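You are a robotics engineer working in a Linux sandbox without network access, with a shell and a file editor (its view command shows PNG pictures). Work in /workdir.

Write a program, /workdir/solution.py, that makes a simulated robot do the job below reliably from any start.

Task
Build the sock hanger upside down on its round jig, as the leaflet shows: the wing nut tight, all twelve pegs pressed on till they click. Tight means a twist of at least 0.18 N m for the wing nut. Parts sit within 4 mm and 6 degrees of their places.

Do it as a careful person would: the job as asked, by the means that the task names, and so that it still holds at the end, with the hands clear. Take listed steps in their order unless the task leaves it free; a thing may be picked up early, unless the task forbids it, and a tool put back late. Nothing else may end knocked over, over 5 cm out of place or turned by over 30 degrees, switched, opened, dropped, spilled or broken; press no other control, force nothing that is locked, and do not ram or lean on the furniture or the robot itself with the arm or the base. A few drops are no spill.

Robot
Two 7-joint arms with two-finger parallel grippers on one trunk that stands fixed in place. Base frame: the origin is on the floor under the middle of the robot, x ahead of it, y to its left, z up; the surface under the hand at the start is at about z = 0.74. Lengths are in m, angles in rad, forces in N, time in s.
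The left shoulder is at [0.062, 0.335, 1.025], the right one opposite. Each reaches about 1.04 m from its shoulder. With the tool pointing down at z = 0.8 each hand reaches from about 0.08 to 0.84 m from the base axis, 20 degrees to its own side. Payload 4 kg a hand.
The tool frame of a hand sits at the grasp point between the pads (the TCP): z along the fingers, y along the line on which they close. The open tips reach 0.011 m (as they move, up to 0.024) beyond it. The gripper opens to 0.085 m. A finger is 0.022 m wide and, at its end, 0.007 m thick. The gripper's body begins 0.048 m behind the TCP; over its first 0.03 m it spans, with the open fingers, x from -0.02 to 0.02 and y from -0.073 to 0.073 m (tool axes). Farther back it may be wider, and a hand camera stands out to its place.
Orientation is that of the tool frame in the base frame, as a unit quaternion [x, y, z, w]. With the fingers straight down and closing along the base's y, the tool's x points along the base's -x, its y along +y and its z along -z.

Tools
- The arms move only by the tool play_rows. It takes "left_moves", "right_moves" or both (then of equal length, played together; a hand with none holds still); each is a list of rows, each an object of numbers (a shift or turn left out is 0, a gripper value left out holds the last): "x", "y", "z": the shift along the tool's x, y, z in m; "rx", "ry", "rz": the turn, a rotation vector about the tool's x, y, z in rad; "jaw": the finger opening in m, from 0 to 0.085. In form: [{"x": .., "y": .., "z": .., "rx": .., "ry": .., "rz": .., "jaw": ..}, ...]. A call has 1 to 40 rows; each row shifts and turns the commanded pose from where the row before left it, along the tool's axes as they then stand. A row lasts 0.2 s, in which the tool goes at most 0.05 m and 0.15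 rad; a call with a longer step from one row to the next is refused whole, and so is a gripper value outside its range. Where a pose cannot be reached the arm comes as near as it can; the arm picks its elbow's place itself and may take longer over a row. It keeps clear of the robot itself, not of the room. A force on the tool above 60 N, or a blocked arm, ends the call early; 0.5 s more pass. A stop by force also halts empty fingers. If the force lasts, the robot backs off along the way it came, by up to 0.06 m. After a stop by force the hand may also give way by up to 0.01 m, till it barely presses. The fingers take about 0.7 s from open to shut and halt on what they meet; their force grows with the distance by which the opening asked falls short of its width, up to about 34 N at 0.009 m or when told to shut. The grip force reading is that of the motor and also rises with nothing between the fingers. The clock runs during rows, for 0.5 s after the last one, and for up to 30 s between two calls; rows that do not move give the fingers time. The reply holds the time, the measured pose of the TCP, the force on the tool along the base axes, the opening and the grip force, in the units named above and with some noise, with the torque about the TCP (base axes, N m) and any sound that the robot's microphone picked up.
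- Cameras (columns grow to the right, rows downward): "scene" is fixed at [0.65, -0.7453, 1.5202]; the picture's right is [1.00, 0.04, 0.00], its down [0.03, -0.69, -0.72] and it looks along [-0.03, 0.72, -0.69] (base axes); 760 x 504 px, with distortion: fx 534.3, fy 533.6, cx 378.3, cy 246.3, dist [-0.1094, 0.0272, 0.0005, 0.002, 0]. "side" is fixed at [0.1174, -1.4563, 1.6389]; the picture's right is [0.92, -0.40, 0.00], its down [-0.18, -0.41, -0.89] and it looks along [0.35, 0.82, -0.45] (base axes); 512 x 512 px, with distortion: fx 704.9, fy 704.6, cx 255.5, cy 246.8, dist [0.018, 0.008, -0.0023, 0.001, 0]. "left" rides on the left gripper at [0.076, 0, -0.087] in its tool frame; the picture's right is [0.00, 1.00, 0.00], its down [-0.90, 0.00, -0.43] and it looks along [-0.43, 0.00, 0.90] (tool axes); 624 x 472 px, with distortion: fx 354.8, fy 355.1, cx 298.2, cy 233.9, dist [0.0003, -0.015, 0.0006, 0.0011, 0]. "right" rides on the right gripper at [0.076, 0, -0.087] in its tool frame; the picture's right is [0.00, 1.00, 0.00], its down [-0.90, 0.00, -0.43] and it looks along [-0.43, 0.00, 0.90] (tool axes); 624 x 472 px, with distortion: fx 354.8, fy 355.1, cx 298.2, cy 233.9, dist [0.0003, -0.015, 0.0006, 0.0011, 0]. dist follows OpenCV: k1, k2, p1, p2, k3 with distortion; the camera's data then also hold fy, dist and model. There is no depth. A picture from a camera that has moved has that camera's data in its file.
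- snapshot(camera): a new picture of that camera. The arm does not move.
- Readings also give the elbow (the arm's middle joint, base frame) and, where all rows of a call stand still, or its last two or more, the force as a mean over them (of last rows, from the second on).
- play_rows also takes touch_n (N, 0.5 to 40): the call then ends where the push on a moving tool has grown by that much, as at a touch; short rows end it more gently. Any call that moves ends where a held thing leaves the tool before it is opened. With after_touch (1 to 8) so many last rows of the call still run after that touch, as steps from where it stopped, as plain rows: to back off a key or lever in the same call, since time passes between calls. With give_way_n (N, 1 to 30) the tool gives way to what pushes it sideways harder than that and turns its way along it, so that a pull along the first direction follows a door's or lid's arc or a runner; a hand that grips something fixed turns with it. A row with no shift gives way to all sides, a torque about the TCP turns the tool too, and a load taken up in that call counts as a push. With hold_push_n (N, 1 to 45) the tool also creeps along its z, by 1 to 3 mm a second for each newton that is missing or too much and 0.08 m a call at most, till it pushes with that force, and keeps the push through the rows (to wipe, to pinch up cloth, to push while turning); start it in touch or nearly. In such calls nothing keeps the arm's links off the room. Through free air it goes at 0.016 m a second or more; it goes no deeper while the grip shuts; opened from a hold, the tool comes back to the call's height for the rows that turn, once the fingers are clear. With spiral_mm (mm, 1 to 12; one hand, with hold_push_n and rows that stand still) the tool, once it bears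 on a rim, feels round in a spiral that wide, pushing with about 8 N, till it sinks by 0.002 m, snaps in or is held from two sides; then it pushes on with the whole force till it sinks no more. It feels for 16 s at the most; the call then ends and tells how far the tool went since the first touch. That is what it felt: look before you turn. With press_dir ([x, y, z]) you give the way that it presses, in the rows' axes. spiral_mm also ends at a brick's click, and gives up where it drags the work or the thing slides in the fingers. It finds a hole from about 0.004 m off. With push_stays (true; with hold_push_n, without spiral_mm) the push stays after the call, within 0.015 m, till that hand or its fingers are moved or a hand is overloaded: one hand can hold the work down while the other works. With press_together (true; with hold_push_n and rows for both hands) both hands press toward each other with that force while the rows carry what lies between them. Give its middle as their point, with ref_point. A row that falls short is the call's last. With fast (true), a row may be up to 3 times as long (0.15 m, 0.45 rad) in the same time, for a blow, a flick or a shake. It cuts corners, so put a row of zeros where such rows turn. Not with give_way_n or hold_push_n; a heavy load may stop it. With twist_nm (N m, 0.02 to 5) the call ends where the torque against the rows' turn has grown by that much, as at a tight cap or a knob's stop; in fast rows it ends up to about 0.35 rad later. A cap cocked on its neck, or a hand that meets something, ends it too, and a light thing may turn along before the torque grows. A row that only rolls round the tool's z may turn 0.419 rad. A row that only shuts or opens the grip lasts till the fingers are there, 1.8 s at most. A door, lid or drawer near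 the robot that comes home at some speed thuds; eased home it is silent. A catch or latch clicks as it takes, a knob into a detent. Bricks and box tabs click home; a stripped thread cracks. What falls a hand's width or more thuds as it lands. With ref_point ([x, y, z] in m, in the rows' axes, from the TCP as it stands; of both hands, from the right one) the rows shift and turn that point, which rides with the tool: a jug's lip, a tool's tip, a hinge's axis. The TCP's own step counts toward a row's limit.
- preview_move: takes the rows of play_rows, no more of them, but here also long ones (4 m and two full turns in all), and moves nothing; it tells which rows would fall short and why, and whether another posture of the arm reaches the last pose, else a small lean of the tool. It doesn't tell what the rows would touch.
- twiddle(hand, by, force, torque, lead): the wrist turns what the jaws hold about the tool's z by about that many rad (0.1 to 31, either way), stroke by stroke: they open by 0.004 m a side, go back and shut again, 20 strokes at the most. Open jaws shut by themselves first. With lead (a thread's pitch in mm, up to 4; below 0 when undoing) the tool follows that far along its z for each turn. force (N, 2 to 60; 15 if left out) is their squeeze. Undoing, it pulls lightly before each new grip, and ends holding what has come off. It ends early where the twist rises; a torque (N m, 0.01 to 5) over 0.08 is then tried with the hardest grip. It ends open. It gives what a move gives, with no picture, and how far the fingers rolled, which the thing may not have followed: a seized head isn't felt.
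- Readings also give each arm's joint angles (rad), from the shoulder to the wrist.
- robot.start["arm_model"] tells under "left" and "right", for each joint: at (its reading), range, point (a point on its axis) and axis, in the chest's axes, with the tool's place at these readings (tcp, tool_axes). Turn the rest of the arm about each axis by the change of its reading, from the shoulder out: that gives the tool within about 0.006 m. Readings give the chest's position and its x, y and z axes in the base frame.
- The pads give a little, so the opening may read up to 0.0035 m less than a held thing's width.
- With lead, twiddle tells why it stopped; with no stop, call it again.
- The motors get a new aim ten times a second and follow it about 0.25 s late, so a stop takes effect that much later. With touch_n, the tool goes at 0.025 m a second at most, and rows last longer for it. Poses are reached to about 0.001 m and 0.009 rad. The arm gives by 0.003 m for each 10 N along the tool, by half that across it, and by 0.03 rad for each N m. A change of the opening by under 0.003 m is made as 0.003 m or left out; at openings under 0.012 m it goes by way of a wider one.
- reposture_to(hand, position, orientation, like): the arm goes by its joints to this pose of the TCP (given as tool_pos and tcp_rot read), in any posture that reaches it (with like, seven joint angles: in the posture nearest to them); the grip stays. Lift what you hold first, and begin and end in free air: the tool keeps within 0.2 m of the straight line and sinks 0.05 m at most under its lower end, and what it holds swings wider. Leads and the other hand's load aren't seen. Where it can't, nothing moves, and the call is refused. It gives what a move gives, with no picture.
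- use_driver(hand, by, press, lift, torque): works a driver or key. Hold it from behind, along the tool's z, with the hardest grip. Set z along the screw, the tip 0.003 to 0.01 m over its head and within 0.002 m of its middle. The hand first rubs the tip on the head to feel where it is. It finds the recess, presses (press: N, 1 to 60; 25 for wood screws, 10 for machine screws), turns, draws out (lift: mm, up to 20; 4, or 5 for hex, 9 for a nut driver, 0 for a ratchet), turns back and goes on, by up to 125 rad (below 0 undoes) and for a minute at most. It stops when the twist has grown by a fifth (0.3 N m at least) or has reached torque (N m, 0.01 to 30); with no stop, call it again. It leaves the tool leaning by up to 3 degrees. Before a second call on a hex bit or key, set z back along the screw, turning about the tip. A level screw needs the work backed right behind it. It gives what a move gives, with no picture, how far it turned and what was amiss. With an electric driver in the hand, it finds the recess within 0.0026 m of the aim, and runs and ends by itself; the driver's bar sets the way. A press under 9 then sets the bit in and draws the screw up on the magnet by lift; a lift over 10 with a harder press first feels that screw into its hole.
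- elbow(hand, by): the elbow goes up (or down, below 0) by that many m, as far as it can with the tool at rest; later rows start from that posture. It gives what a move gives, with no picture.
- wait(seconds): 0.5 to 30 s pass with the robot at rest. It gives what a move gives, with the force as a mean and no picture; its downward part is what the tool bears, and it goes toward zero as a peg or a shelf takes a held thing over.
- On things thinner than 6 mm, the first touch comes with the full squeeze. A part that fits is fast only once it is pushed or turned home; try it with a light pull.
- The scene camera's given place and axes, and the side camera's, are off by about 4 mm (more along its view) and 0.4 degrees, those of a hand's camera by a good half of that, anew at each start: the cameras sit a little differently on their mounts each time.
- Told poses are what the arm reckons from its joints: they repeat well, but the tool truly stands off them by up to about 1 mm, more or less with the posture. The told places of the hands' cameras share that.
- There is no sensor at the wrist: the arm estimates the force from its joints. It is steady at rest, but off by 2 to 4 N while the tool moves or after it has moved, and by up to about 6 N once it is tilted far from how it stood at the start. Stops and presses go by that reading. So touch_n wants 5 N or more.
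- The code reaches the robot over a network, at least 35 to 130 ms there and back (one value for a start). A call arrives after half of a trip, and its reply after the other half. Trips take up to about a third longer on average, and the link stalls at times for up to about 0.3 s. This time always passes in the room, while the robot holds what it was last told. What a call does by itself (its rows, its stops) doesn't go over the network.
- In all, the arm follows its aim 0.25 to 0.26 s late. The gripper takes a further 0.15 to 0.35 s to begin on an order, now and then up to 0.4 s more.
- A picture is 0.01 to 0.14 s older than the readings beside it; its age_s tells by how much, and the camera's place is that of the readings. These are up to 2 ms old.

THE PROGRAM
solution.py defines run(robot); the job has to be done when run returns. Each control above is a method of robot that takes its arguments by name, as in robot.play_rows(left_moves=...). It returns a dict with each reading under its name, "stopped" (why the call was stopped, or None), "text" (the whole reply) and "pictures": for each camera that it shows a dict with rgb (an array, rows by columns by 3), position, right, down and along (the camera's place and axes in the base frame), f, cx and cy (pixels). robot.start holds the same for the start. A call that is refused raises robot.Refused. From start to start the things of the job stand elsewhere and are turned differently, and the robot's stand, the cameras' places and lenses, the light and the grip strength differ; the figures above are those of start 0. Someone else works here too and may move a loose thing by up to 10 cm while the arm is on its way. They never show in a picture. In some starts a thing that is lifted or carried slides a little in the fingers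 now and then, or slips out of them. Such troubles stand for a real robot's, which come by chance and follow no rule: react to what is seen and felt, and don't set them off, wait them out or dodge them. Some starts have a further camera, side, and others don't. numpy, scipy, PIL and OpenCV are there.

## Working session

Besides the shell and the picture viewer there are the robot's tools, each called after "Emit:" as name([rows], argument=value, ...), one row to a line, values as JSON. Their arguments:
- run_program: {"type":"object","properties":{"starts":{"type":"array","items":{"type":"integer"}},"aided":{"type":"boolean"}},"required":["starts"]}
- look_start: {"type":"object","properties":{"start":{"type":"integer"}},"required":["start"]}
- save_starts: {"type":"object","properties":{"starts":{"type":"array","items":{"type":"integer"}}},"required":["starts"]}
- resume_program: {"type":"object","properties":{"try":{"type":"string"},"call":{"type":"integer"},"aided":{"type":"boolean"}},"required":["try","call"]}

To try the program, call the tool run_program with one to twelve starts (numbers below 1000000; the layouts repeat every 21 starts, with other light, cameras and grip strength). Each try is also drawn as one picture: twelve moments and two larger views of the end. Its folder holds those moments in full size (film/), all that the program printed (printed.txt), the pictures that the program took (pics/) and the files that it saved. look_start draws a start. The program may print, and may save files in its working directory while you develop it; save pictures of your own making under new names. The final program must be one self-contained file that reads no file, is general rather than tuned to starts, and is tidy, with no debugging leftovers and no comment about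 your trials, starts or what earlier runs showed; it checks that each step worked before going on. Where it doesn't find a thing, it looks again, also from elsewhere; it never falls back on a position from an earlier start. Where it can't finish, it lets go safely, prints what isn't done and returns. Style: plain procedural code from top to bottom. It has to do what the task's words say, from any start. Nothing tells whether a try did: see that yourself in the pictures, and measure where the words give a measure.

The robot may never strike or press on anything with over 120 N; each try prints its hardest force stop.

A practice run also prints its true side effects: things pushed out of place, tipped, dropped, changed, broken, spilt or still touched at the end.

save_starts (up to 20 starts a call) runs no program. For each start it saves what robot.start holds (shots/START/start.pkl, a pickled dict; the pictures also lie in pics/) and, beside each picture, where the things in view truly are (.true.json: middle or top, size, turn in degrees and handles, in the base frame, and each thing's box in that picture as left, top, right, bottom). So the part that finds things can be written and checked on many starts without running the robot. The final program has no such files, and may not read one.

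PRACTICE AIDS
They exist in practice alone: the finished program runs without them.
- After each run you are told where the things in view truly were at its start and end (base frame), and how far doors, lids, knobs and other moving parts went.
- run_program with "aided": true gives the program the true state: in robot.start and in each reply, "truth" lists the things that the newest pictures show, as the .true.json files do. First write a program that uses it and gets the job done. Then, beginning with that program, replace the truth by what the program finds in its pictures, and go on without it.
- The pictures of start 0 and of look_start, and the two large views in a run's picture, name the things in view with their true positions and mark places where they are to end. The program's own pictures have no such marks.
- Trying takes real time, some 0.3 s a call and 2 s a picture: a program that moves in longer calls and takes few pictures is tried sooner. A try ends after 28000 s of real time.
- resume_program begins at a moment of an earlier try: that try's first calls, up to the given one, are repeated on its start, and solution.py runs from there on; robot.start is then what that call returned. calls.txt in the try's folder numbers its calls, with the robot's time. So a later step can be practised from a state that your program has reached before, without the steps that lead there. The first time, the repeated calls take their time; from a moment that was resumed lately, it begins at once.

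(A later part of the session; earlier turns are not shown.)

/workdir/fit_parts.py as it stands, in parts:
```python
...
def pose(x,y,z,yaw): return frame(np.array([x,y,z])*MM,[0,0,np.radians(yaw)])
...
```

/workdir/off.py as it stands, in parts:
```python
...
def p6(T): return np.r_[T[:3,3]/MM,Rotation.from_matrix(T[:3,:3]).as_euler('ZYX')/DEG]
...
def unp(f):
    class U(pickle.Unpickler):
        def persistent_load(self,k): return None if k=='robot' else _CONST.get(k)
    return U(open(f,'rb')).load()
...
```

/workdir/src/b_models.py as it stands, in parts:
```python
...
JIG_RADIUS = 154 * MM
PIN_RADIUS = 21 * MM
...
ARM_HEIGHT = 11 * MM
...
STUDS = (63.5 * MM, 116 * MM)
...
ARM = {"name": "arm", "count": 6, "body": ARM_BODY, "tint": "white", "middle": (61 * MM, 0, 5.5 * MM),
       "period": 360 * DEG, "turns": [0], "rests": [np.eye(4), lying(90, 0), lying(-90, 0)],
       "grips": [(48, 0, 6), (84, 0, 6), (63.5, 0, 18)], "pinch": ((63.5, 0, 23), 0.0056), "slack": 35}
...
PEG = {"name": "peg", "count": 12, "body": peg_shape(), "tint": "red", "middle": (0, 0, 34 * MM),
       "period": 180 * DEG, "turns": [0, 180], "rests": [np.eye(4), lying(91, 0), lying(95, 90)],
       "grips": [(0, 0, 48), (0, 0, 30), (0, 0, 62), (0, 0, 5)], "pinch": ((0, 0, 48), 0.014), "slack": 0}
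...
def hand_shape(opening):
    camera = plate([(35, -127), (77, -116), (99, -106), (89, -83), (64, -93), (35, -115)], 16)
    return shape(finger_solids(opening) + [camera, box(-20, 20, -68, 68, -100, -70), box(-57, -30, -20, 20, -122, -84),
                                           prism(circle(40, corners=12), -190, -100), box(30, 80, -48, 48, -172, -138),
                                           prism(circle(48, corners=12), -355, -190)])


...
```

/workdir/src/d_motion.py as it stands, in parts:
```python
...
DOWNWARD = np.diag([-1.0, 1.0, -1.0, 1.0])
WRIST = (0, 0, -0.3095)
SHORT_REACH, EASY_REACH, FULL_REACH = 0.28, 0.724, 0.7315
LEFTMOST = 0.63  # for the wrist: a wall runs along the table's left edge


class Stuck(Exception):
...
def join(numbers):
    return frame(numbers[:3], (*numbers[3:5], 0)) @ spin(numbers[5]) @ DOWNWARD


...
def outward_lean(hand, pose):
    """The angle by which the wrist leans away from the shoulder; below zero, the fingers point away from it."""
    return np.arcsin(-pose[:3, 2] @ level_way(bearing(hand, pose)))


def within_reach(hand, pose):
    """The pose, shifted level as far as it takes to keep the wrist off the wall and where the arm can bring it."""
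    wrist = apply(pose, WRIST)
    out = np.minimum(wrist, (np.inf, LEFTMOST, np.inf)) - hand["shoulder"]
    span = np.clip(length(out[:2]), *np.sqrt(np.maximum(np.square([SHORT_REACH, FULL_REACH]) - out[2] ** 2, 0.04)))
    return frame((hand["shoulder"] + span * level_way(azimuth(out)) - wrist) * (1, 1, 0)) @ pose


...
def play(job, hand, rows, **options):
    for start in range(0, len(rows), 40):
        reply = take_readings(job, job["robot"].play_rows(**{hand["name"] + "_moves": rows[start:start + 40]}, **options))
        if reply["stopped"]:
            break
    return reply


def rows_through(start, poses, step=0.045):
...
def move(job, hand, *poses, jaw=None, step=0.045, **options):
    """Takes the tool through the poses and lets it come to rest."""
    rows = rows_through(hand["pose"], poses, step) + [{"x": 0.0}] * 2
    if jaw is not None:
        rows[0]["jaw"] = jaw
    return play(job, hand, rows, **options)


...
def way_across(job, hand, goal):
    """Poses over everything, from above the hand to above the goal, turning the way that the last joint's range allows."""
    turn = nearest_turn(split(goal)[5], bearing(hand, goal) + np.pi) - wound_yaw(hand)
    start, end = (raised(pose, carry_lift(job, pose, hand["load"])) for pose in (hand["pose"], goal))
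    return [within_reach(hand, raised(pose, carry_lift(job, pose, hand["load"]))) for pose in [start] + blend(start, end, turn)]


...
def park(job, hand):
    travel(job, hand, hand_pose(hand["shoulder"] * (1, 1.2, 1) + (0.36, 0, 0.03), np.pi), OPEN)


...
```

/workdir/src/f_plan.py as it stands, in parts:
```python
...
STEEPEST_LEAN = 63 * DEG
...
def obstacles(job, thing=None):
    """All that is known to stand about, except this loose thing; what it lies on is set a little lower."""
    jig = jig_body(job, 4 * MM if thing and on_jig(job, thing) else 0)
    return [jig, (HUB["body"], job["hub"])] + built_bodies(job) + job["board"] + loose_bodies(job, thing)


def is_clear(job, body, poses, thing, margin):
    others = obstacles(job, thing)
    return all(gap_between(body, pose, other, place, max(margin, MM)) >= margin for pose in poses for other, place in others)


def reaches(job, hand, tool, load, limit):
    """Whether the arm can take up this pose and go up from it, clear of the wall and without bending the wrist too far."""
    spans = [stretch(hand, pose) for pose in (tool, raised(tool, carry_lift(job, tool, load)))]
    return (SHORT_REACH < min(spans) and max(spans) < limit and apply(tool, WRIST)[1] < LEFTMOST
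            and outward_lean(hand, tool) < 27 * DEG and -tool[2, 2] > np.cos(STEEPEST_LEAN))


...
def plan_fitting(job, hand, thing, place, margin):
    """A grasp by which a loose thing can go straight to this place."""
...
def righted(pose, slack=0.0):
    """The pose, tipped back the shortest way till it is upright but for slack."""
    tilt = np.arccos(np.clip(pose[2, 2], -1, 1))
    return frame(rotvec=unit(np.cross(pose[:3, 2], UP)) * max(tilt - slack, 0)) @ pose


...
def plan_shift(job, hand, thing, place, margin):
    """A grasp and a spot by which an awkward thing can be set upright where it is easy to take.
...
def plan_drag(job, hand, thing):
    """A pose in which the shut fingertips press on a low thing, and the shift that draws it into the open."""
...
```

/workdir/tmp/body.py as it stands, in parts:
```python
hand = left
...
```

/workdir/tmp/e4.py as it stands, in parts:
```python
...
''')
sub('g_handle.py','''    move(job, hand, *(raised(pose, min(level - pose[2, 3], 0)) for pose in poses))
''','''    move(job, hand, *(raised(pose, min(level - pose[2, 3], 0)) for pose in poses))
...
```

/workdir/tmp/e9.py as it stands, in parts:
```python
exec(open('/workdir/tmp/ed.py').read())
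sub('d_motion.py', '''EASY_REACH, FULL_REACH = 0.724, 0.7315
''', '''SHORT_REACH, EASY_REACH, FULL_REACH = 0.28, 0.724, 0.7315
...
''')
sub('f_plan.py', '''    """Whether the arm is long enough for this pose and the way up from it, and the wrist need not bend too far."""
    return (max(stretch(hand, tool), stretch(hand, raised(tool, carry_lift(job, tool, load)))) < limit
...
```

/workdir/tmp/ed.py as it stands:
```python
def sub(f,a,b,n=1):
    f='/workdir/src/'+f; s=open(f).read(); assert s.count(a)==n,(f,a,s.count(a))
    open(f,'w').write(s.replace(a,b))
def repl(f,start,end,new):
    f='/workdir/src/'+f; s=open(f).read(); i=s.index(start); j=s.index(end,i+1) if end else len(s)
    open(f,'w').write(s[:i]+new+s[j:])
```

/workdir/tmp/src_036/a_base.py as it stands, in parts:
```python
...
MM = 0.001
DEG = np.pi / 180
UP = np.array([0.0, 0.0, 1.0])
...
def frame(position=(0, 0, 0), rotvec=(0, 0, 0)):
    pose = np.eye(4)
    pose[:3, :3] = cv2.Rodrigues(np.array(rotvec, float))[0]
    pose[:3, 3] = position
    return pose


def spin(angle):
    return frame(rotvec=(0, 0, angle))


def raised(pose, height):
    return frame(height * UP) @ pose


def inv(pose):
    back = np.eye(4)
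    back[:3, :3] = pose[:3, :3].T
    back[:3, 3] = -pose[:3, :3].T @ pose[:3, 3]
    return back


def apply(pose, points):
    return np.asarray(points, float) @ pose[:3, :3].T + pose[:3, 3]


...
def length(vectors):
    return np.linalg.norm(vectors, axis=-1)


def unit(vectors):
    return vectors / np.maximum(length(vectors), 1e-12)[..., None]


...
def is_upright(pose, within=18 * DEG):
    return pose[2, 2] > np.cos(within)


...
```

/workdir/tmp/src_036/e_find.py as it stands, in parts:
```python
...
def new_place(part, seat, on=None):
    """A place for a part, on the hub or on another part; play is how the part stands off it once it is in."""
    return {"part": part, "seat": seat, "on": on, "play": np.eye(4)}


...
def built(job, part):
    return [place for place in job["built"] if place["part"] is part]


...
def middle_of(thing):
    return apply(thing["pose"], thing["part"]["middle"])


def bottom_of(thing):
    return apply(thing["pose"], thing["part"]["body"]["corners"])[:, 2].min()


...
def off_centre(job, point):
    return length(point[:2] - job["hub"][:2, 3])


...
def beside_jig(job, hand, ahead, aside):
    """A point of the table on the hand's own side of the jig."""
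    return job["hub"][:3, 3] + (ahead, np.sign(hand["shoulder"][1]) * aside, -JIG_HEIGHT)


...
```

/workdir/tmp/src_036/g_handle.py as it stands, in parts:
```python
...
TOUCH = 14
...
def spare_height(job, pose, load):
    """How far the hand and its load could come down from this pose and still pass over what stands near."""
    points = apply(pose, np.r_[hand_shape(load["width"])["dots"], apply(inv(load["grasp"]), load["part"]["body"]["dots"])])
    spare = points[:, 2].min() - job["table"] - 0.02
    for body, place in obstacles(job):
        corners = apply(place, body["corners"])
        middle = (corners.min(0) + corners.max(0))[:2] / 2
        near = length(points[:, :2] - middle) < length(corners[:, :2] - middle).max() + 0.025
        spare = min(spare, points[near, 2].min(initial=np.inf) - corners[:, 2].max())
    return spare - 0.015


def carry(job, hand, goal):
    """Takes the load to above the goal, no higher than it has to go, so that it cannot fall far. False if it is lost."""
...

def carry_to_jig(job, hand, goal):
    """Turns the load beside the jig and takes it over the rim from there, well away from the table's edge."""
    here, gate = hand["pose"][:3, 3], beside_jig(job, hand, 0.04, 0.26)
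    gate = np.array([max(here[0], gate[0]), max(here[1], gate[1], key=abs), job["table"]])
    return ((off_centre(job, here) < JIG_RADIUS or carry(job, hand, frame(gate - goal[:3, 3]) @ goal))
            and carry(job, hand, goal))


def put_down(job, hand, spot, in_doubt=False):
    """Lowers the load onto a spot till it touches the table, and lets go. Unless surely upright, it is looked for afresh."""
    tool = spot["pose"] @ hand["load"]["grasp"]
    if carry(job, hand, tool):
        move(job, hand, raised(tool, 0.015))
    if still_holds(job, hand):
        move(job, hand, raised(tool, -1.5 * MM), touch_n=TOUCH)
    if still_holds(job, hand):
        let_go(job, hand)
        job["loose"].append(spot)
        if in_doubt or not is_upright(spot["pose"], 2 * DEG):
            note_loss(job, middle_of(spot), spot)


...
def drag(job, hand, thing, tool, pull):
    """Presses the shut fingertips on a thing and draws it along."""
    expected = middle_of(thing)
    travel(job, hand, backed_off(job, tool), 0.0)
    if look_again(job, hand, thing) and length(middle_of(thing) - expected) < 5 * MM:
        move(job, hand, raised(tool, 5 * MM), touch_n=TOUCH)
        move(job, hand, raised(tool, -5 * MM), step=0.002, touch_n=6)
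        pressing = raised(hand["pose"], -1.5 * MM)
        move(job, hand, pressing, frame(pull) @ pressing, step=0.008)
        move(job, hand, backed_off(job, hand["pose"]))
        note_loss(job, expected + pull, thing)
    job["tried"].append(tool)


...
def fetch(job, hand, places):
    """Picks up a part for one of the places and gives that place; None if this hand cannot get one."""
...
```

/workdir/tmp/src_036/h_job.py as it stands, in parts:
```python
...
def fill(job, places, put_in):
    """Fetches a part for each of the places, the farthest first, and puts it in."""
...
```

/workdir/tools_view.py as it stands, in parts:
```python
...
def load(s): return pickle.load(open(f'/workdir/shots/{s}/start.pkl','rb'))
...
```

```bash
cd /workdir && cat src/b_models.py
```

```text
# ---------------------------------------------------------------- the hanger's parts and the jig

JIG_HEIGHT = 82.5 * MM
JIG_RADIUS = 154 * MM
PIN_RADIUS = 21 * MM
BOLT_TOP = 34.9 * MM
ARM_HEIGHT = 11 * MM
STUD_TOP = 20.2 * MM
STUDS = (63.5 * MM, 116 * MM)
COVER_HEIGHT = 9.2 * MM
PEG_HEIGHT = 68 * MM
BOARD_HEIGHT = 10.5 * MM


def hub_shape():
    block = [(28.35, -6.8), (37.3, -12.4), (39.4, 0), (37.3, 12.4), (28.35, 6.8)]
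    blocks = [turned(block, (30 + 60 * k) * DEG) for k in range(6)]
    pins = circle(PIN_RADIUS / MM, corners=6)
    solids = [prism(outline, 0, 7.46) for outline in blocks]
    solids += [prism(circle(3, *pin, corners=8), 0, 9.9) for pin in pins] + [prism(circle(4), 0, 33.9)]
    lines = [loop(outline, 7.46) for outline in blocks] + [loop(circle(2.13, *pin, corners=12), 10.9) for pin in pins]
    return shape(solids, lines + [loop(circle(3.06, corners=12), 34.9)])


def jig_shape():
    """The round top, with one of its three legs toward the robot."""
    legs = circle(-121, corners=3)
    return shape([prism(circle(JIG_RADIUS / MM, corners=48), -13, 0)]
                 + [prism(circle(14, *leg, corners=8), -79, -13) for leg in legs]
                 + [prism(circle(28, *leg, corners=12), -82.5, -79) for leg in legs])


def arm_shapes():
    """The whole arm; then its top and its two flanks alone, as only the face that is up stands out in a picture."""
    def studs(radius):
        return [prism(circle(radius, x / MM, corners=12), 10.7, 19.9) for x in STUDS]

    return ([shape([prism(circle(7.05), low, 10.7), box(5.5, 129.7, -6.27, 6.27, low, 10.7), *studs(2.8)], [loop(circle(3.6), 10.3)])
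             for low in (0, 10)]
            + [shape([box(-4.5, 129.7, side * 5.5, side * 6.27, 0.2, 10.7), *studs(2.3)]) for side in (1, -1)])


def peg_shape():
    solids = [prism(circle(6.63), 0, 10.5), box(-2, 2, -4.7, 4.7, 10.5, 38)]
    lever = [[(8.6, 13.2), (11, 13.6), (7.4, 38.3), (2, 38.3)], [(0, 38.3), (7.4, 38.3), (7.2, 55.3), (0, 55.3)],
             [(0, 55.3), (7.2, 55.3), (3.7, 66.7), (2.9, 67.9), (0, 64.3)]]
    lips = [[(side * 3.1, -5.3, 67.9), (side * 3.1, 5.3, 67.9)] for side in (-1, 1)]
    return shape(solids + [plate(profile, 5.8, side) for profile in lever for side in (-1, 1)], lips)


def nut_shape():
    wing = [(7, 2.4), (16.2, 5.6), (21.8, 14.1), (20.3, 21.8), (14.1, 21.8), (7, 12.8)]
    solids = [prism(circle(8.1, corners=24), 0, 12.4, circle(8.8, corners=24))]
    return shape(solids + [plate(wing, 2.24, side) for side in (-1, 1)], [loop(circle(4.3), 11.7)])


def cover_shape():
    return shape([prism(circle(26.5, corners=48), 0, 9.2)], [loop(circle(4.5), 8.5)])


def excess(more, less, low, high):
    return np.clip(((more - less) / (more + less + 20) - low) / (high - low), 0, 1)


def tints(rgb):
    """For each colour of part, a picture that is about 1 higher on such a part than beside it."""
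    red, green, blue = np.moveaxis(rgb, 2, 0)
    return {"red": excess(red, green + np.maximum(green - blue, 0), 0.04, 0.28), "blue": excess(blue, red, 0.08, 0.35),
            "yellow": excess(green, blue, 0.15, 0.6), "white": np.log(rgb.min(2) + 10) / 0.4}


def lying(tip, roll):
    return frame(rotvec=(tip * DEG, 0, 0)) @ spin(roll * DEG)


# Of each kind of part: "period" is the turn after which it looks the same, "turns" are the ways in which it may sit
# in its place, and "rests" those in which it may lie about. "grips" are points (mm) to move it by. A fallen one is
# stood up by its "pinch" (point, width) and rights itself from a tilt of "slack" degrees.
ARM_BODY, *ARM_FACES = arm_shapes()
HUB = {"name": "hub", "body": hub_shape(), "tint": None}
HUB_DISC = {"name": "hub", "body": shape([prism(circle(41, corners=48), 0, 6)]), "tint": "blue", "period": 6 * DEG,
            "middle": (0, 0, 3 * MM)}
ARM = {"name": "arm", "count": 6, "body": ARM_BODY, "tint": "white", "middle": (61 * MM, 0, 5.5 * MM),
       "period": 360 * DEG, "turns": [0], "rests": [np.eye(4), lying(90, 0), lying(-90, 0)],
       "grips": [(48, 0, 6), (84, 0, 6), (63.5, 0, 18)], "pinch": ((63.5, 0, 23), 0.0056), "slack": 35}
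COVER = {"name": "cover", "count": 1, "body": cover_shape(), "tint": "blue", "middle": (0, 0, 4.6 * MM),
         "period": 6 * DEG, "turns": range(0, 360, 30), "rests": [np.eye(4)],
         "grips": [(0, 0, 4.6)], "pinch": ((0, 0, 4.6), 0.053), "slack": 40}
NUT = {"name": "wing nut", "count": 1, "body": nut_shape(), "tint": "yellow", "middle": (0, 0, 9 * MM),
       "period": 180 * DEG, "turns": range(0, 360, 15),
       "rests": [np.eye(4), lying(87, 17), lying(87, -17), lying(108, 0), lying(180, 0)],
       "grips": [(0, 0, 7), (20, 0, 18), (-20, 0, 18)], "pinch": ((0, 0, 16), 0.0425), "slack": 12}
PEG = {"name": "peg", "count": 12, "body": peg_shape(), "tint": "red", "middle": (0, 0, 34 * MM),
       "period": 180 * DEG, "turns": [0, 180], "rests": [np.eye(4), lying(91, 0), lying(95, 90)],
       "grips": [(0, 0, 48), (0, 0, 30), (0, 0, 62), (0, 0, 5)], "pinch": ((0, 0, 48), 0.014), "slack": 0}
JIG = jig_shape()
BOARD_PATCH = shape([box(-30, 30, -30, 30, -10.5, -4), prism(circle(2.6, corners=8), -4, 9)])


# ---------------------------------------------------------------- the hands

OPEN = 0.085
MOUNT = frame((0.0755, 0, -0.0872), (0, -25.5 * DEG, 0)) @ spin(90 * DEG)


def tip_length(opening):
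    """How far the finger tips reach beyond the TCP; they swing on links."""
    return np.sqrt(0.05715 ** 2 - (opening / 2 - 0.0055) ** 2) - 0.03275


def finger_solids(opening):
    inner, tip = opening / 2 / MM, tip_length(opening) / MM
    links = [(inner + 3, tip - 38), (inner + 14, tip - 37), (inner + 33, tip - 44), (68, -70), (7, -84)]
    links = np.array([[(side * (14.5 + 0.085 * (tip - 37 - z)), y, z) for y, z in links] for side in (-1, 1)])
    finger = [box(-11, 11, inner, inner + 7, tip - 38, tip), box(-9, 9, inner + 7, inner + 13.5, tip - 40, tip - 6), links]
    palm = plate([(-20, -48), (20, -48), (43, -85), (-43, -85)], 16)[..., [1, 0, 2]]
    return [solid * (1, side, 1) for solid in finger for side in (-1, 1)] + [palm]


@functools.lru_cache(maxsize=None)
def hand_shape(opening):
    camera = plate([(35, -127), (77, -116), (99, -106), (89, -83), (64, -93), (35, -115)], 16)
    return shape(finger_solids(opening) + [camera, box(-20, 20, -68, 68, -100, -70), box(-57, -30, -20, 20, -122, -84),
                                           prism(circle(40, corners=12), -190, -100), box(30, 80, -48, 48, -172, -138),
                                           prism(circle(48, corners=12), -355, -190)])


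def pads_shape():
    """The edges of the two wide open pads, as the hand's own camera sees them."""
    lines, tip, root = [], 10.8, -26.6
    for side in (-1, 1):
        face, seam, back = side * 42.55, side * 44.05, side * 49.15
        lines += [[(11, back, tip - 3), (11, back, root + 1)], [(11, seam, tip - 3), (11, seam, root + 1)],
                  [(11, back - 0.7 * side, root), (11, seam + 0.7 * side, root)],
                  [(-11, face, tip - 4), (-11, face, root + 1)], [(8, face, tip), (-8, face, tip)],
                  [(-11, face + 0.4 * side, root), (-11, face + 2.5 * side, root)],
                  [(10.5, back - side, tip - 2.8), (10.5, face + side, tip - 2.8)]]
    return shape(lines=lines)


PADS = {"name": "pads", "body": pads_shape(), "tint": None}
```

```bash
cd /workdir && cp -r src tmp/src_038 && cat > tmp/e60.py <<'EOF'
exec(open('tmp/ed.py').read())
sub('d_motion.py','''WRIST = (0, 0, -0.3095)
SHORT_REACH, EASY_REACH, FULL_REACH = 0.28, 0.724, 0.7315
LEFTMOST = 0.63  # for the wrist: a wall runs along the table's left edge
''','''WRIST = (0, 0, -0.3095)
UPPER_ARM, FOREARM = 0.42, 0.3145
SHORT_REACH, EASY_REACH, FULL_REACH = 0.28, 0.724, 0.7315
LEFTMOST_WRIST, LEFTMOST_ELBOW = 0.63, 0.56  # a wall runs along the table's left edge
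''')
sub('d_motion.py','(np.inf, LEFTMOST, np.inf)','(np.inf, LEFTMOST_WRIST, np.inf)')
sub('d_motion.py','''def within_reach(hand, pose):''','''def elbow_for(hand, pose):
    """About where the elbow goes: the arm bends in the plane in which the tool leans."""
    out = apply(pose, WRIST) - hand["shoulder"]
    along = min((UPPER_ARM ** 2 - FOREARM ** 2 + out @ out) / (2 * length(out)), UPPER_ARM)
    aside = np.sqrt(UPPER_ARM ** 2 - along ** 2)
    return hand["shoulder"] + along * unit(out) + aside * unit(np.cross(np.cross(pose[:3, 2], out), out))


def within_reach(hand, pose):''')
sub('f_plan.py','''    return (SHORT_REACH < min(spans) and max(spans) < limit and apply(tool, WRIST)[1] < LEFTMOST
            and outward_lean(hand, tool) < 27 * DEG and -tool[2, 2] > np.cos(STEEPEST_LEAN))''','''    return (SHORT_REACH < min(spans) and max(spans) < limit
            and outward_lean(hand, tool) < 27 * DEG and -tool[2, 2] > np.cos(STEEPEST_LEAN)
            and apply(tool, WRIST)[1] < LEFTMOST_WRIST and elbow_for(hand, tool)[1] < LEFTMOST_ELBOW)''')
EOF
python tmp/e60.py && python build.py && ls tmp/*.py | tr '\n' ' '; ls runs/038_start93 | head -50 | tr '\n' ' '; grep -l plan_shift tmp/*.py
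```

```text
tmp/b1.py tmp/b2.py tmp/b3.py tmp/b4.py tmp/b5.py tmp/body.py tmp/drop.py tmp/e1.py tmp/e2.py tmp/e3.py tmp/e4.py tmp/e5.py tmp/e6.py tmp/e60.py tmp/e7.py tmp/e8.py tmp/e9.py tmp/ed.py tmp/env.py tmp/exp6.py tmp/exp7.py tmp/solution_033.py tmp/t1.py tmp/t10.py tmp/t11.py tmp/t12.py tmp/t13.py tmp/t14.py tmp/t15.py tmp/t16.py tmp/t2.py tmp/t20.py tmp/t21.py tmp/t22.py tmp/t23.py tmp/t24.py tmp/t25.py tmp/t26.py tmp/t27.py tmp/t28.py tmp/t29.py tmp/t3.py tmp/t30.py tmp/t31.py tmp/t32.py tmp/t33.py tmp/t34.py tmp/t35.py tmp/t36.py tmp/t37.py tmp/t4.py tmp/t40.py tmp/t41.py tmp/t42.py tmp/t43.py tmp/t44.py tmp/t45.py tmp/t5.py tmp/t50.py tmp/t51.py tmp/t52.py tmp/t6.py tmp/t60.py tmp/t61.py tmp/t7.py tmp/t8.py tmp/t9.py calls.txt film film.png job_0006_hub.pkl job_0014_hunt.pkl job_0014_survey.pkl job_0019_hub.pkl job_0027_hunt.pkl job_0027_survey.pkl job_0035_fetch.pkl job_0052_fetch.pkl job_0069_fetch.pkl job_0086_fetch.pkl job_0122_hunt.pkl job_0129_fetch.pkl job_0160_hunt.pkl job_0167_fetch.pkl job_0177_fill.pkl job_0185_fetch.pkl job_0197_fill.pkl job_0204_fetch.pkl job_0354_straighten_arms.pkl job_0370_fill.pkl job_0374_straighten_arms.pkl job_0381_fetch.pkl job_0404_fetch.pkl job_0426_fetch.pkl job_0445_fetch.pkl job_0464_fetch.pkl job_0484_fetch.pkl job_0497_hunt.pkl job_0504_fetch.pkl job_0518_fill.pkl job_0525_fetch.pkl job_0545_hunt.pkl job_0552_fetch.pkl job_0575_fetch.pkl job_0599_fetch.pkl job_0622_fetch.pkl job_0643_fetch.pkl job_0675_hunt.pkl job_0694_fetch.pkl job_0711_fill.pkl log.txt pics printed.txt solution.py trace.pkl tmp/solution_033.py
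tmp/t21.py
tmp/t27.py
tmp/t28.py
tmp/t3.py
tmp/t6.py
```

```bash
cd /workdir && cat tmp/env.py; cat tmp/t28.py; cat tmp/t27.py | head -50
```

```text
import sys; sys.path.insert(0,'/workdir')
from dev import *
C=shots('005_start0')
ims=[]
for k in range(3):
    v=calview(C[k],'right'); T=toolframe(C[k]['read'],'left')
    du=T[:3,0] if k==0 else T[:3,1]
    im=rect(v,T[:3,3],du,T[:3,2],(-100,110),(-260,40),res=0.3,grid=10,gamma=0.5)
    ims.append(im)
sheet(ims,3,'tmp/a.png',0.95)
# planning Monte Carlo with perfect execution
exec(open('/workdir/off.py').read())
part={'p':PEG,'n':NUT,'a':ARM,'c':COVER}[sys.argv[1]]; N=int(sys.argv[2]); rng=np.random.default_rng(int(sys.argv[3]))
f={'p':'024_start8/job_0433','n':'023_start10/job_0193_fill','c':'023_start10/job_0175','a':'023_start10/job_0061'}[sys.argv[1]]
f=sorted(glob.glob(f'/workdir/runs/{f}*') or glob.glob('/workdir/runs/024_start8/job_04[23]*fetch*'))[-1]
base=unp(f); base['tried']=[]; hand=base['left' if part is ARM else 'right']; side=np.sign(hand['shoulder'][1])
base['board']=[(BOARD_PATCH,frame(p[:3,3])) for _,p in base['board']]
if part is not PEG or len(sys.argv)>4: base['loose']=[t for t in base['loose'] if t['part'] is not part or part is ARM]
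place={'p':lambda:new_place(PEG,frame((STUDS[1],0,ARM_HEIGHT)),built(base,ARM)[0]),'n':lambda:new_place(NUT,frame((0,0,.0277))),'c':lambda:new_place(COVER,frame((0,0,.011))),'a':lambda:new_place(ARM,spin(240*DEG)@frame((PIN_RADIUS,0,0)))}[sys.argv[1]]()
res=[]
for k in range(N):
    while 1:
        job=dict(base,tried=[]); jig=rng.random()<0.35
        xy=np.array([rng.uniform(.53,.88),side*rng.uniform(-.05 if jig else .1,.15 if jig else .4)])
        rest=part['rests'][rng.integers(part is PEG,len(part['rests']))]
        t={'part':part,'pose':spin(rng.uniform(0,6.3))@rest,'share':1}
        floor=job['table']+JIG_HEIGHT*jig
        if not jig and any(abs(xy-p[:2,3]).max()<.03 for _,p in job['board']): floor+=BOARD_HEIGHT
        t['pose']=frame(np.r_[xy-middle_of(t)[:2],floor-bottom_of(t)])@t['pose']; r=off_centre(job,middle_of(t))
        if (r<.14 if jig else .125<r<(.25 if k%2 else .4)) and is_clear(job,part['body'],[t['pose']],t,0): break
    job['loose']=job['loose']+[t]; first='%s r%.0f %s'%(p6(t['pose'])[[0,1,2,3,5]].round(),r*1e3,'jig' if jig else ''); steps=[]; t0=time.time()
    for _ in range(6):
        done=None
        for m in (3*MM,MM):
            if plan_fitting(job,hand,t,place,m): done='fit'; break
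            if p:=plan_shift(job,hand,t,place,m):
                done='S' if is_upright(t['pose']) else 'U' if p[1]['pose'][2,2]>.7 else 'L'; done+='!'*(m<2*MM)
                t['pose']=p[1]['pose']
                if done[0]=='U': t['pose']=frame(t['pose'][:3,3]*(1,1,0)+job['table']*UP)@righted(frame(-t['pose'][:3,3])@t['pose'])
                break
        if not done and (p:=plan_drag(job,hand,t)): done='D'; t['pose']=frame(p[1])@t['pose']
        steps.append(done or 'NONE')
        if done in ('fit',None): break
    res.append(" ".join(steps)); print(k,first,res[-1],"%.0fs"%(time.time()-t0),flush=True)
    if steps[-1]!='fit' or time.time()-t0>40: print(first,res[-1],'%.0fs'%(time.time()-t0),flush=True)
print(sorted({(res.count(a),a) for a in res},reverse=True))
# planning Monte Carlo with perfect execution
exec(open('/workdir/off.py').read())
part={'p':PEG,'n':NUT,'a':ARM,'c':COVER}[sys.argv[1]]; N=int(sys.argv[2]); rng=np.random.default_rng(int(sys.argv[3]))
f={'p':'024_start8/job_0433','n':'023_start10/job_0193_fill','c':'023_start10/job_0175','a':'023_start10/job_0061'}[sys.argv[1]]
f=sorted(glob.glob(f'/workdir/runs/{f}*') or glob.glob('/workdir/runs/024_start8/job_04[23]*fetch*'))[-1]
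base=unp(f); base['tried']=[]; hand=base['left' if part is ARM else 'right']; side=np.sign(hand['shoulder'][1])
base['board']=[(BOARD_PATCH,frame(p[:3,3])) for _,p in base['board']]
if part is not PEG or len(sys.argv)>4: base['loose']=[t for t in base['loose'] if t['part'] is not part or part is ARM]
place={'p':lambda:new_place(PEG,frame((STUDS[1],0,ARM_HEIGHT)),built(base,ARM)[0]),'n':lambda:new_place(NUT,frame((0,0,.0277))),'c':lambda:new_place(COVER,frame((0,0,.011))),'a':lambda:new_place(ARM,spin(240*DEG)@frame((PIN_RADIUS,0,0)))}[sys.argv[1]]()
res=[]
for k in range(N):
    while 1:
        job=dict(base,tried=[]); jig=rng.random()<0.35
        xy=np.array([rng.uniform(.53,.88),side*rng.uniform(-.05 if jig else .1,.15 if jig else .4)])
        rest=part['rests'][rng.integers(part is PEG,len(part['rests']))]
        t={'part':part,'pose':spin(rng.uniform(0,6.3))@rest,'share':1}
        floor=job['table']+JIG_HEIGHT*jig
        if not jig and any(abs(xy-p[:2,3]).max()<.03 for _,p in job['board']): floor+=BOARD_HEIGHT
        t['pose']=frame(np.r_[xy-middle_of(t)[:2],floor-bottom_of(t)])@t['pose']; r=off_centre(job,middle_of(t))
        if (r<.14 if jig else .125<r<(.25 if k%2 else .4)) and is_clear(job,part['body'],[t['pose']],t,0): break
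    job['loose']=job['loose']+[t]; first='%s r%.0f %s'%(p6(t['pose'])[[0,1,2,3,5]].round(),r*1e3,'jig' if jig else ''); steps=[]; t0=time.time()
    for _ in range(6):
        done=None
        for m in (3*MM,MM):
            if plan_fitting(job,hand,t,place,m): done='fit'; break
            if p:=plan_shift(job,hand,t,place,m):
                done='S' if is_upright(t['pose']) else 'U' if p[1]['pose'][2,2]>.7 else 'L'; done+='!'*(m<2*MM)
                t['pose']=p[1]['pose']
                if done[0]=='U': t['pose']=frame(t['pose'][:3,3]*(1,1,0)+job['table']*UP)@righted(frame(-t['pose'][:3,3])@t['pose'])
                break
        if not done and (p:=plan_drag(job,hand,t)): done='D'; t['pose']=frame(p[1])@t['pose']
        steps.append(done or 'NONE')
        if done in ('fit',None): break
    res.append(' '.join(steps))
    if steps[-1]!='fit' or time.time()-t0>40: print(first,res[-1],'%.0fs'%(time.time()-t0),flush=True)
print(sorted({(res.count(a),a) for a in res},reverse=True))
```

```bash
cd /workdir && cat off.py | head -20; cat > tmp/t62.py <<'EOF'
# left-hand planning with the elbow limit
exec(open('/workdir/off.py').read())
part={'p':PEG,'a':ARM}[sys.argv[1]]; N=int(sys.argv[2]); LEFTMOST_ELBOW=float(sys.argv[3]); rng=np.random.default_rng(1)
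base=unp('/workdir/runs/038_start93/'+('job_0086_fetch.pkl' if part is ARM else 'job_0711_fill.pkl')); base['tried']=[]; hand=base['left']; hand['load']=None
base['loose']=[t for t in base['loose'] if t['part'] is not part]
if part is PEG: place=base['built'].pop()
else: place=new_place(ARM,spin(240*DEG)@frame((PIN_RADIUS,0,0)))
res=[]
for k in range(N):
    while 1:
        job=dict(base,tried=[])
        xy=np.array([rng.uniform(.52,.96),rng.uniform(.13,.45)])
        rest=part['rests'][rng.integers(part is PEG,len(part['rests']))] if part is PEG or k%3==0 else np.eye(4)
        t={'part':part,'pose':spin(rng.uniform(0,6.3) if k%2 or part is PEG else rng.uniform(1,2.1))@rest,'merit':1}
        t['pose']=frame(np.r_[xy-middle_of(t)[:2],job['table']-bottom_of(t)])@t['pose']; r=off_centre(job,middle_of(t))
        if r>.16 and is_clear(job,part['body'],[t['pose']],t,0): break
    job['loose']=job['loose']+[t]; first='%s r%.0f'%(np.r_[xy*1e3,p6(t['pose'])[[3,5]]].round(),r*1e3); steps=[]; t0=time.time()
    for _ in range(6):
        done=None
        for m in (3*MM,MM):
            if plan_fitting(job,hand,t,place,m): done='fit'; break
            if p:=plan_shift(job,hand,t,place,m):
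                done='S' if is_upright(t['pose']) else 'U' if p[1]['pose'][2,2]>.7 else 'L'; done+='!'*(m<2*MM)
                t['pose']=p[1]['pose']
                if done[0]=='U': t['pose']=frame(t['pose'][:3,3]*(1,1,0)+job['table']*UP)@righted(frame(-t['pose'][:3,3])@t['pose'])
                break
        if not done and (p:=plan_drag(job,hand,t)): done='D'; t['pose']=frame(p[1])@t['pose']
        steps.append(done or 'NONE')
        if done in ('fit',None): break
    res.append(' '.join(steps))
    if steps[-1]!='fit' or time.time()-t0>40: print(k,first,res[-1],'%.0fs'%(time.time()-t0),flush=True)
print(sorted({(res.count(a),a) for a in res},reverse=True))
EOF
(timeout 550 python tmp/t62.py a 80 0.56 > tmp/o1.txt 2>&1 &) ; timeout 550 python tmp/t62.py a 80 9 > tmp/o2.txt 2>&1; sleep 20; cat tmp/o1.txt; echo; cat tmp/o2.txt
```

```text
import sys,glob,pickle,time,json
import numpy as np
np.set_printoptions(precision=2,suppress=True,linewidth=170)
for f in sorted(glob.glob('/workdir/src/[a-y]_*.py')): exec(compile(open(f).read(),f,'exec'))
from tools_view import shots,sheet,load
def overlay(view,items,s=2,pad=20,size=None,whole=False):
    L=[visible_edges(view,p,pose,[(view['fingers'],view['tool'],False)]*(p is not PADS)+list(o))['where'] for p,pose,o in items]
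    raw=view['raw']; P=np.concatenate(L+[np.zeros((0,2))])
    if whole or not len(P): x0,y0,x1,y1=0,0,raw.shape[1],raw.shape[0]
    else: x0,y0=np.maximum(P.min(0)-pad,0).astype(int); x1,y1=np.minimum(P.max(0)+pad,raw.shape[1::-1]).astype(int)
    if size: s=size/max(x1-x0,y1-y0)
    im=cv2.resize(raw[y0:y1,x0:x1],None,fx=s,fy=s,interpolation=cv2.INTER_CUBIC)
    for pts,col in zip(L,[(0,255,0),(255,0,255),(0,255,255),(255,255,0)]*20):
        for p in pts: cv2.circle(im,tuple(np.round(((p-[x0,y0]+0.5)*s-0.5)*16).astype(int)),13,col,-1,cv2.LINE_AA,4)
    return im
def mkv(c,err=np.eye(4)):
    v=make_view(c,{'mount error':err,'opening':c['w']}); v['raw']=c['rgb']; return v
def p6(T): return np.r_[T[:3,3]/MM,Rotation.from_matrix(T[:3,:3]).as_euler('ZYX')/DEG]
_CONST={k:v for k,v in list(globals().items()) if isinstance(v,dict) and k.isupper()}
_CONST.update({k+'.body':v['body'] for k,v in list(_CONST.items()) if 'body' in v})
54 [948. 221.  85.  90.] r343 D D D L U S 4s
[(41, 'S fit'), (23, 'fit'), (6, 'U fit'), (4, 'U S fit'), (2, 'L U fit'), (1, 'L U S fit'), (1, 'D L! U S fit'), (1, 'D D L U fit'), (1, 'D D D L U S')]

[(41, 'S fit'), (23, 'fit'), (5, 'U fit'), (5, 'U S fit'), (2, 'L U S fit'), (1, 'L U fit'), (1, 'D L! U fit'), (1, 'D D L U S fit'), (1, 'D D D L U fit')]
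```

```bash
cd /workdir && (timeout 500 python tmp/t62.py p 40 0.56 > tmp/o1.txt 2>&1 &) ; timeout 500 python tmp/t62.py p 40 9 > tmp/o2.txt 2>&1; sleep 20; cat tmp/o1.txt; echo; cat tmp/o2.txt; cat tmp/body.py; cat tmp/drop.py; cat build.py
```

```text
[(19, 'L U fit'), (17, 'U fit'), (1, 'D U fit'), (1, 'D L U fit'), (1, 'D D L U fit'), (1, 'D D D L U fit')]

[(19, 'L U fit'), (17, 'U fit'), (1, 'D U fit'), (1, 'D L U fit'), (1, 'D D L U fit'), (1, 'D D D L U fit')]
hand = left
fill(job, [new_place(ARM, spin(k * 60 * DEG) @ frame((PIN_RADIUS, 0, 0))) for k in range(6)
           if all(length((spin(k * 60 * DEG) @ frame((PIN_RADIUS, 0, 0)) - a['seat'])[:3, 3]) > 0.005 for a in built(job, ARM))], lay_in)
park(job, hand)

_RATES = {'arm': 0.15, 'cover': 0.3, 'wing nut': 0.5, 'peg': 0.25}; _MOST = {'arm': 1, 'cover': 1, 'wing nut': 1, 'peg': 3}
_carry = carry; _D = {}
def carry(job, hand, goal):
    global move
    load = hand['load']
    if 'rng' not in _D: _D['rng'] = np.random.default_rng(int(job['robot'].start['pictures']['scene']['rgb'].sum()))
    key = load['part']['name']
    if _D['rng'].random() < _RATES[key] / 2 and _D.get(key, 0) < _MOST[key]:
        _D[key] = _D.get(key, 0) + 1; keep = move
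        def move(job, hand, *poses, **k):
            global move
            move = keep
            rows = rows_through(hand['pose'], poses); n = int(_D['rng'].uniform(0, 1) * max(len(rows) - 4, 1))
            rows[n]['jaw'] = load['opening']; play(job, hand, rows[:n + 4]); log('DROP', key, t6(hand['pose'])); print('DROP', key, _T['calls'], end='; ')
            return set_jaw(job, hand, 0.0)
        try: return _carry(job, hand, goal)
        finally: move = keep
    return _carry(job, hand, goal)
"""build.py [final] | [job.pkl body.py]"""
import sys,glob,base64,re
src=''.join(open(f).read() for f in sorted(glob.glob('/workdir/src/[a-y]_*.py')))
a=sys.argv[1:]
if a!=['final']:
    src+=open('/workdir/src/z_debug.py').read()
    if a and a[0].endswith('.py'): src+=open(a[0]).read()
    elif a:
        f=glob.glob(a[0])[0]; n=int(re.search(r'job_(\d+)',f).group(1)); print('resume at call',n)
        body=''.join('    '+l for l in open(a[1]))
        import pickle; src+='_MODEL='+repr(pickle.load(open('/workdir/shots/0/start.pkl','rb'))['arm_model'])
        src+=f"\ndef _body(robot):\n    job=_resume(robot,{base64.b64encode(open(f,'rb').read())!r},{n}); left,right=job['left'],job['right']\n{body}\n"
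open('/workdir/solution.py','w').write(src)
compile(src,'solution.py','exec')
```

```bash
cd /workdir && cat > tmp/t63.py <<'EOF'
exec(open('/workdir/off.py').read())
def spare(job, pose, load, near_m):
    points = apply(pose, np.r_[hand_shape(load["width"])["dots"], apply(inv(load["grasp"]), load["part"]["body"]["dots"])])
    spare = points[:, 2].min() - job["table"] - 0.02
    for body, place in obstacles(job):
        corners = apply(place, body["corners"])
        middle = (corners.min(0) + corners.max(0))[:2] / 2
        near = length(points[:, :2] - middle) < length(corners[:, :2] - middle).max() + near_m
        spare = min(spare, points[near, 2].min(initial=np.inf) - corners[:, 2].max())
    return spare - 0.015
for run in sys.argv[1:]:
  for f in sorted(glob.glob(f'/workdir/runs/{run}/job_*fetch.pkl')):
    job=unp(f); hand=job['hand']; load=hand['load']
    if not load: continue
    here=hand['pose'][:3,3]; gate=beside_jig(job,hand,0.04,0.26)
    goal=frame(np.array([max(here[0],gate[0]),here[1],job['table']])-here)@hand['pose']
    poses=way_across(job,hand,goal)
    out=[]
    for m in (0.025,0.02,0.015):
        level=max(p[2,3]-spare(job,p,load,m) for p in poses)
        low=apply(raised(hand['pose'],level-here[2])@inv(load['grasp']),load['part']['body']['corners'])[:,2].min()
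        out.append(round((low-job['table'])*1000))
    print(f[-22:],load['part']['name'],p6(hand['pose']@DOWNWARD).round(),out)
EOF
python tmp/t63.py 038_start89 038_start92
```

```text
t89/job_0035_fetch.pkl arm [636. 230. 785.  87. -15.  -0.] [97, 36, 36]
t89/job_0054_fetch.pkl arm [743. 258. 786.  89.   5.  -0.] [36, 35, 35]
t89/job_0073_fetch.pkl arm [685. 279. 786.  93. -15.   0.] [35, 35, 35]
t89/job_0090_fetch.pkl arm [524. 287. 787.  80. -15.   0.] [36, 36, 36]
t89/job_0109_fetch.pkl arm [591. 318. 786.  92.   5.  -0.] [35, 35, 35]
t89/job_0140_fetch.pkl arm [730. 312. 785.  91.   5.   0.] [35, 35, 35]
t89/job_0162_fetch.pkl cover [ 762. -202.  781.  120.   10.   -0.] [50, 35, 35]
t89/job_0181_fetch.pkl wing nut [ 754. -329.  784.  141.   -0.    0.] [35, 35, 35]
t89/job_0420_fetch.pkl peg [ 665. -213.  837.   91.   25.    0.] [80, 35, 35]
t89/job_0441_fetch.pkl peg [ 610. -223.  837.  -90.   25.   -0.] [45, 35, 35]
t89/job_0464_fetch.pkl peg [ 555. -213.  837.   91.   25.    0.] [80, 35, 35]
t89/job_0486_fetch.pkl peg [ 666. -270.  837.  -91.   15.    0.] [80, 35, 35]
t89/job_0505_fetch.pkl peg [ 610. -264.  838.   89.   15.    0.] [80, 35, 35]
t89/job_0524_fetch.pkl peg [ 556. -270.  838.  -90.   15.   -0.] [80, 35, 35]
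t89/job_0543_fetch.pkl peg [ 665. -307.  837.   91.   32.   -0.] [80, 35, 35]
t89/job_0568_fetch.pkl peg [ 611. -307.  837.   91.   32.    0.] [46, 35, 35]
t89/job_0592_fetch.pkl peg [ 555. -322.  837.  -90.   32.    0.] [38, 35, 35]
t89/job_0617_fetch.pkl peg [ 665. -365.  838.  -88.   15.    0.] [45, 35, 35]
t89/job_0636_fetch.pkl peg [ 610. -365.  837.  -89.   15.    0.] [44, 35, 35]
t89/job_0659_fetch.pkl peg [ 555. -365.  837.  -90.   15.   -0.] [35, 35, 35]
t92/job_0035_fetch.pkl arm [687. 237. 784.  98.   5.  -0.] [35, 35, 35]
t92/job_0054_fetch.pkl arm [638. 238. 785.  90.   5.   0.] [35, 35, 35]
t92/job_0085_fetch.pkl arm [757. 248. 785.  89.   5.   0.] [35, 35, 35]
t92/job_0102_fetch.pkl arm [536. 218. 786.  93. -15.   0.] [117, 117, 117]
t92/job_0119_fetch.pkl arm [581. 266. 786.  89. -15.   0.] [35, 35, 35]
t92/job_0136_fetch.pkl arm [ 747.  428.  786. -105.    5.   -0.] [35, 35, 35]
t92/job_0165_fetch.pkl arm [730. 309. 786. 109. -15.   0.] [35, 35, 35]
t92/job_0183_fetch.pkl cover [ 817. -246.  782.  137.   20.    0.] [37, 37, 37]
t92/job_0200_fetch.pkl wing nut [ 757. -259.  784.   96.   -0.    0.] [35, 35, 35]
t92/job_0424_fetch.pkl peg [ 666. -211.  837.   91.   25.   -0.] [80, 35, 35]
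t92/job_0448_fetch.pkl peg [ 610. -211.  838.   90.   25.   -0.] [80, 35, 35]
t92/job_0469_fetch.pkl peg [ 555. -210.  837.   90.   32.    0.] [80, 40, 35]
t92/job_0490_fetch.pkl peg [ 665. -262.  838.   89.   15.   -0.] [80, 35, 35]
t92/job_0513_fetch.pkl peg [ 610. -262.  838.   90.   15.    0.] [80, 35, 35]
t92/job_0535_fetch.pkl peg [ 555. -268.  838.  -90.   15.    0.] [80, 35, 35]
t92/job_0555_fetch.pkl peg [ 666. -306.  838.   91.   32.   -0.] [80, 35, 35]
t92/job_0580_fetch.pkl peg [ 610. -322.  836.  -90.   38.    0.] [80, 35, 35]
t92/job_0601_fetch.pkl peg [ 556. -321.  838.  -89.   32.   -0.] [38, 35, 35]
t92/job_0625_fetch.pkl peg [ 666. -358.  837.   89.   15.   -0.] [45, 35, 35]
t92/job_0645_fetch.pkl peg [ 611. -364.  838.  -90.   15.   -0.] [45, 35, 35]
t92/job_0664_fetch.pkl peg [ 555. -358.  838.   90.   15.   -0.] [35, 35, 35]
```

```bash
cd /workdir && cat > tmp/e61.py <<'EOF'
exec(open('tmp/ed.py').read())
sub('g_handle.py','length(corners[:, :2] - middle).max() + 0.025','length(corners[:, :2] - middle).max() + 0.02')
repl('g_handle.py','def carry_to_jig(','def put_down(','''def carry_to_jig(job, hand, goal):
    """Takes the load well away from the table's edge, turns it there beside the jig, and takes it over the rim."""
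    here, gate = hand["pose"][:3, 3], beside_jig(job, hand, 0.04, 0.26)
    inland = np.array([max(here[0], gate[0]), here[1], job["table"]])
    gate = np.array([inland[0], max(here[1], gate[1], key=abs), job["table"]])
    stops = [frame(inland - here) @ hand["pose"], frame(gate - goal[:3, 3]) @ goal] if off_centre(job, here) > JIG_RADIUS else []
    return all(carry(job, hand, stop) for stop in stops + [goal])


''')
sub('g_handle.py','''        move(job, hand, raised(tool, 5 * MM), touch_n=TOUCH)
        move(job, hand, raised(tool, -5 * MM), step=0.002, touch_n=6)
        pressing = raised(hand["pose"], -1.5 * MM)
        move(job, hand, pressing, frame(pull) @ pressing, step=0.008)
''','''        move(job, hand, raised(tool, 2 * MM), touch_n=TOUCH)
        push = {"hold_push_n": 12, "press_dir": (-tool[2, :3]).tolist()}
        play(job, hand, [{"x": 0.0}] * 8 + rows_through(tool, [frame(pull) @ tool], 0.005), **push)
''')
EOF
python tmp/e61.py; cat tmp/ed.py; grep -n "def carry_to_jig" -A12 src/g_handle.py; cat > tmp/body.py <<'EOF'
fill(job, [new_place(PEG, frame((STUDS[1], 0, ARM_HEIGHT)), arm) for arm in built(job, ARM) if sum(p['on'] is arm for p in job['built']) < 2], press_on)
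park(job, job['hand'])
EOF
ls runs/038_start88/*.pkl | tail -22 | tr '\n' ' '; python build.py 'runs/038_start88/job_0800_hunt.pkl' tmp/body.py
```

```text
def sub(f,a,b,n=1):
    f='/workdir/src/'+f; s=open(f).read(); assert s.count(a)==n,(f,a,s.count(a))
    open(f,'w').write(s.replace(a,b))
def repl(f,start,end,new):
    f='/workdir/src/'+f; s=open(f).read(); i=s.index(start); j=s.index(end,i+1) if end else len(s)
    open(f,'w').write(s[:i]+new+s[j:])
72:def carry_to_jig(job, hand, goal):
73-    """Takes the load well away from the table's edge, turns it there beside the jig, and takes it over the rim."""
74-    here, gate = hand["pose"][:3, 3], beside_jig(job, hand, 0.04, 0.26)
75-    inland = np.array([max(here[0], gate[0]), here[1], job["table"]])
76-    gate = np.array([inland[0], max(here[1], gate[1], key=abs), job["table"]])
77-    stops = [frame(inland - here) @ hand["pose"], frame(gate - goal[:3, 3]) @ goal] if off_centre(job, here) > JIG_RADIUS else []
78-    return all(carry(job, hand, stop) for stop in stops + [goal])
79-
80-
81-def put_down(job, hand, spot, in_doubt=False):
82-    """Lowers the load onto a spot till it touches the table, and lets go. Unless surely upright, it is looked for afresh."""
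83-    tool = spot["pose"] @ hand["load"]["grasp"]
84-    if carry(job, hand, tool):
runs/038_start88/job_0562_fetch.pkl runs/038_start88/job_0584_fetch.pkl runs/038_start88/job_0598_fill.pkl runs/038_start88/job_0605_fetch.pkl runs/038_start88/job_0630_fetch.pkl runs/038_start88/job_0653_fetch.pkl runs/038_start88/job_0675_fetch.pkl runs/038_start88/job_0697_fetch.pkl runs/038_start88/job_0721_hunt.pkl runs/038_start88/job_0737_hunt.pkl runs/038_start88/job_0800_hunt.pkl runs/038_start88/job_0814_hunt.pkl runs/038_start88/job_0826_hunt.pkl runs/038_start88/job_0844_hunt.pkl runs/038_start88/job_0862_fetch.pkl runs/038_start88/job_0869_hunt.pkl runs/038_start88/job_0888_hunt.pkl runs/038_start88/job_0900_hunt.pkl runs/038_start88/job_0918_hunt.pkl runs/038_start88/job_0937_fetch.pkl runs/038_start88/job_0950_fill.pkl runs/038_start88/trace.pkl resume at call 800
```

Emit:
resume_program(try="038_start88", call=800)

```text
start 88: the program ran to its end; ended at 2072 s after 122 calls; force stops 0; side effects: none; picture: runs/039_start88/film.png
truly, at the start (base frame, m): hanger arm middle [0.54, 0.295, 0.75], turned 90.0 degrees; hanger arm middle [0.589, 0.293, 0.75], turned 85.0 degrees; hanger arm middle [0.636, 0.302, 0.75], turned 85.0 degrees; hanger arm middle [0.687, 0.317, 0.75], turned 89.0 degrees; hanger arm middle [0.731, 0.326, 0.75], turned 85.0 degrees; hanger arm middle [0.811, 0.302, 0.75], turned 72.0 degrees; hub cover middle [0.82, -0.169, 0.744], turned -90.0 degrees; hanger peg middle [0.555, -0.218, 0.784], turned -90.0 degrees; hanger peg middle [0.555, -0.266, 0.784], turned -90.0 degrees; hanger peg middle [0.555, -0.314, 0.784], turned -90.0 degrees; hanger peg middle [0.555, -0.362, 0.784], turned -90.0 degrees; hanger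 peg middle [0.61, -0.218, 0.784], turned -90.0 degrees; hanger peg middle [0.61, -0.266, 0.784], turned -90.0 degrees; hanger peg middle [0.61, -0.314, 0.784], turned -90.0 degrees; hanger peg middle [0.61, -0.362, 0.784], turned -90.0 degrees; hanger peg middle [0.665, -0.218, 0.784], turned -90.0 degrees
truly, at the end (base frame, m): hanger arm middle [0.612, -0.036, 0.833], turned -152.0 degrees; hanger arm middle [0.758, 0.04, 0.833], turned 27.0 degrees; hanger arm middle [0.755, -0.04, 0.833], turned -31.0 degrees; hanger arm middle [0.681, -0.08, 0.833], turned -93.0 degrees; hanger arm middle [0.689, 0.084, 0.833], turned 87.0 degrees; hanger arm middle [0.616, 0.047, 0.833], turned 147.0 degrees; hub cover middle [0.685, 0.003, 0.838], turned -123.0 degrees; hanger peg middle [0.756, -0.041, 0.868], turned 148.0 degrees; hanger peg middle [0.681, -0.082, 0.868], turned -93.0 degrees; hanger peg middle [0.801, -0.068, 0.868], turned 148.0 degrees; hanger peg middle [0.679, -0.134, 0.868], turned 87.0 degrees; hanger peg middle [0.689, 0.086, 0.868], turned -92.0 degrees; hanger peg middle [0.564, -0.061, 0.868], turned 27.0 degrees; hanger peg middle [0.806, 0.064, 0.868], turned -152.0 degrees; hanger peg middle [0.571, 0.076, 0.868], turned -32.0 degrees; hanger peg middle [0.759, 0.041, 0.868], turned -153.0 degrees
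loss 805; loss 818; loss 829; loss 846; loss 864; loss 882;
```

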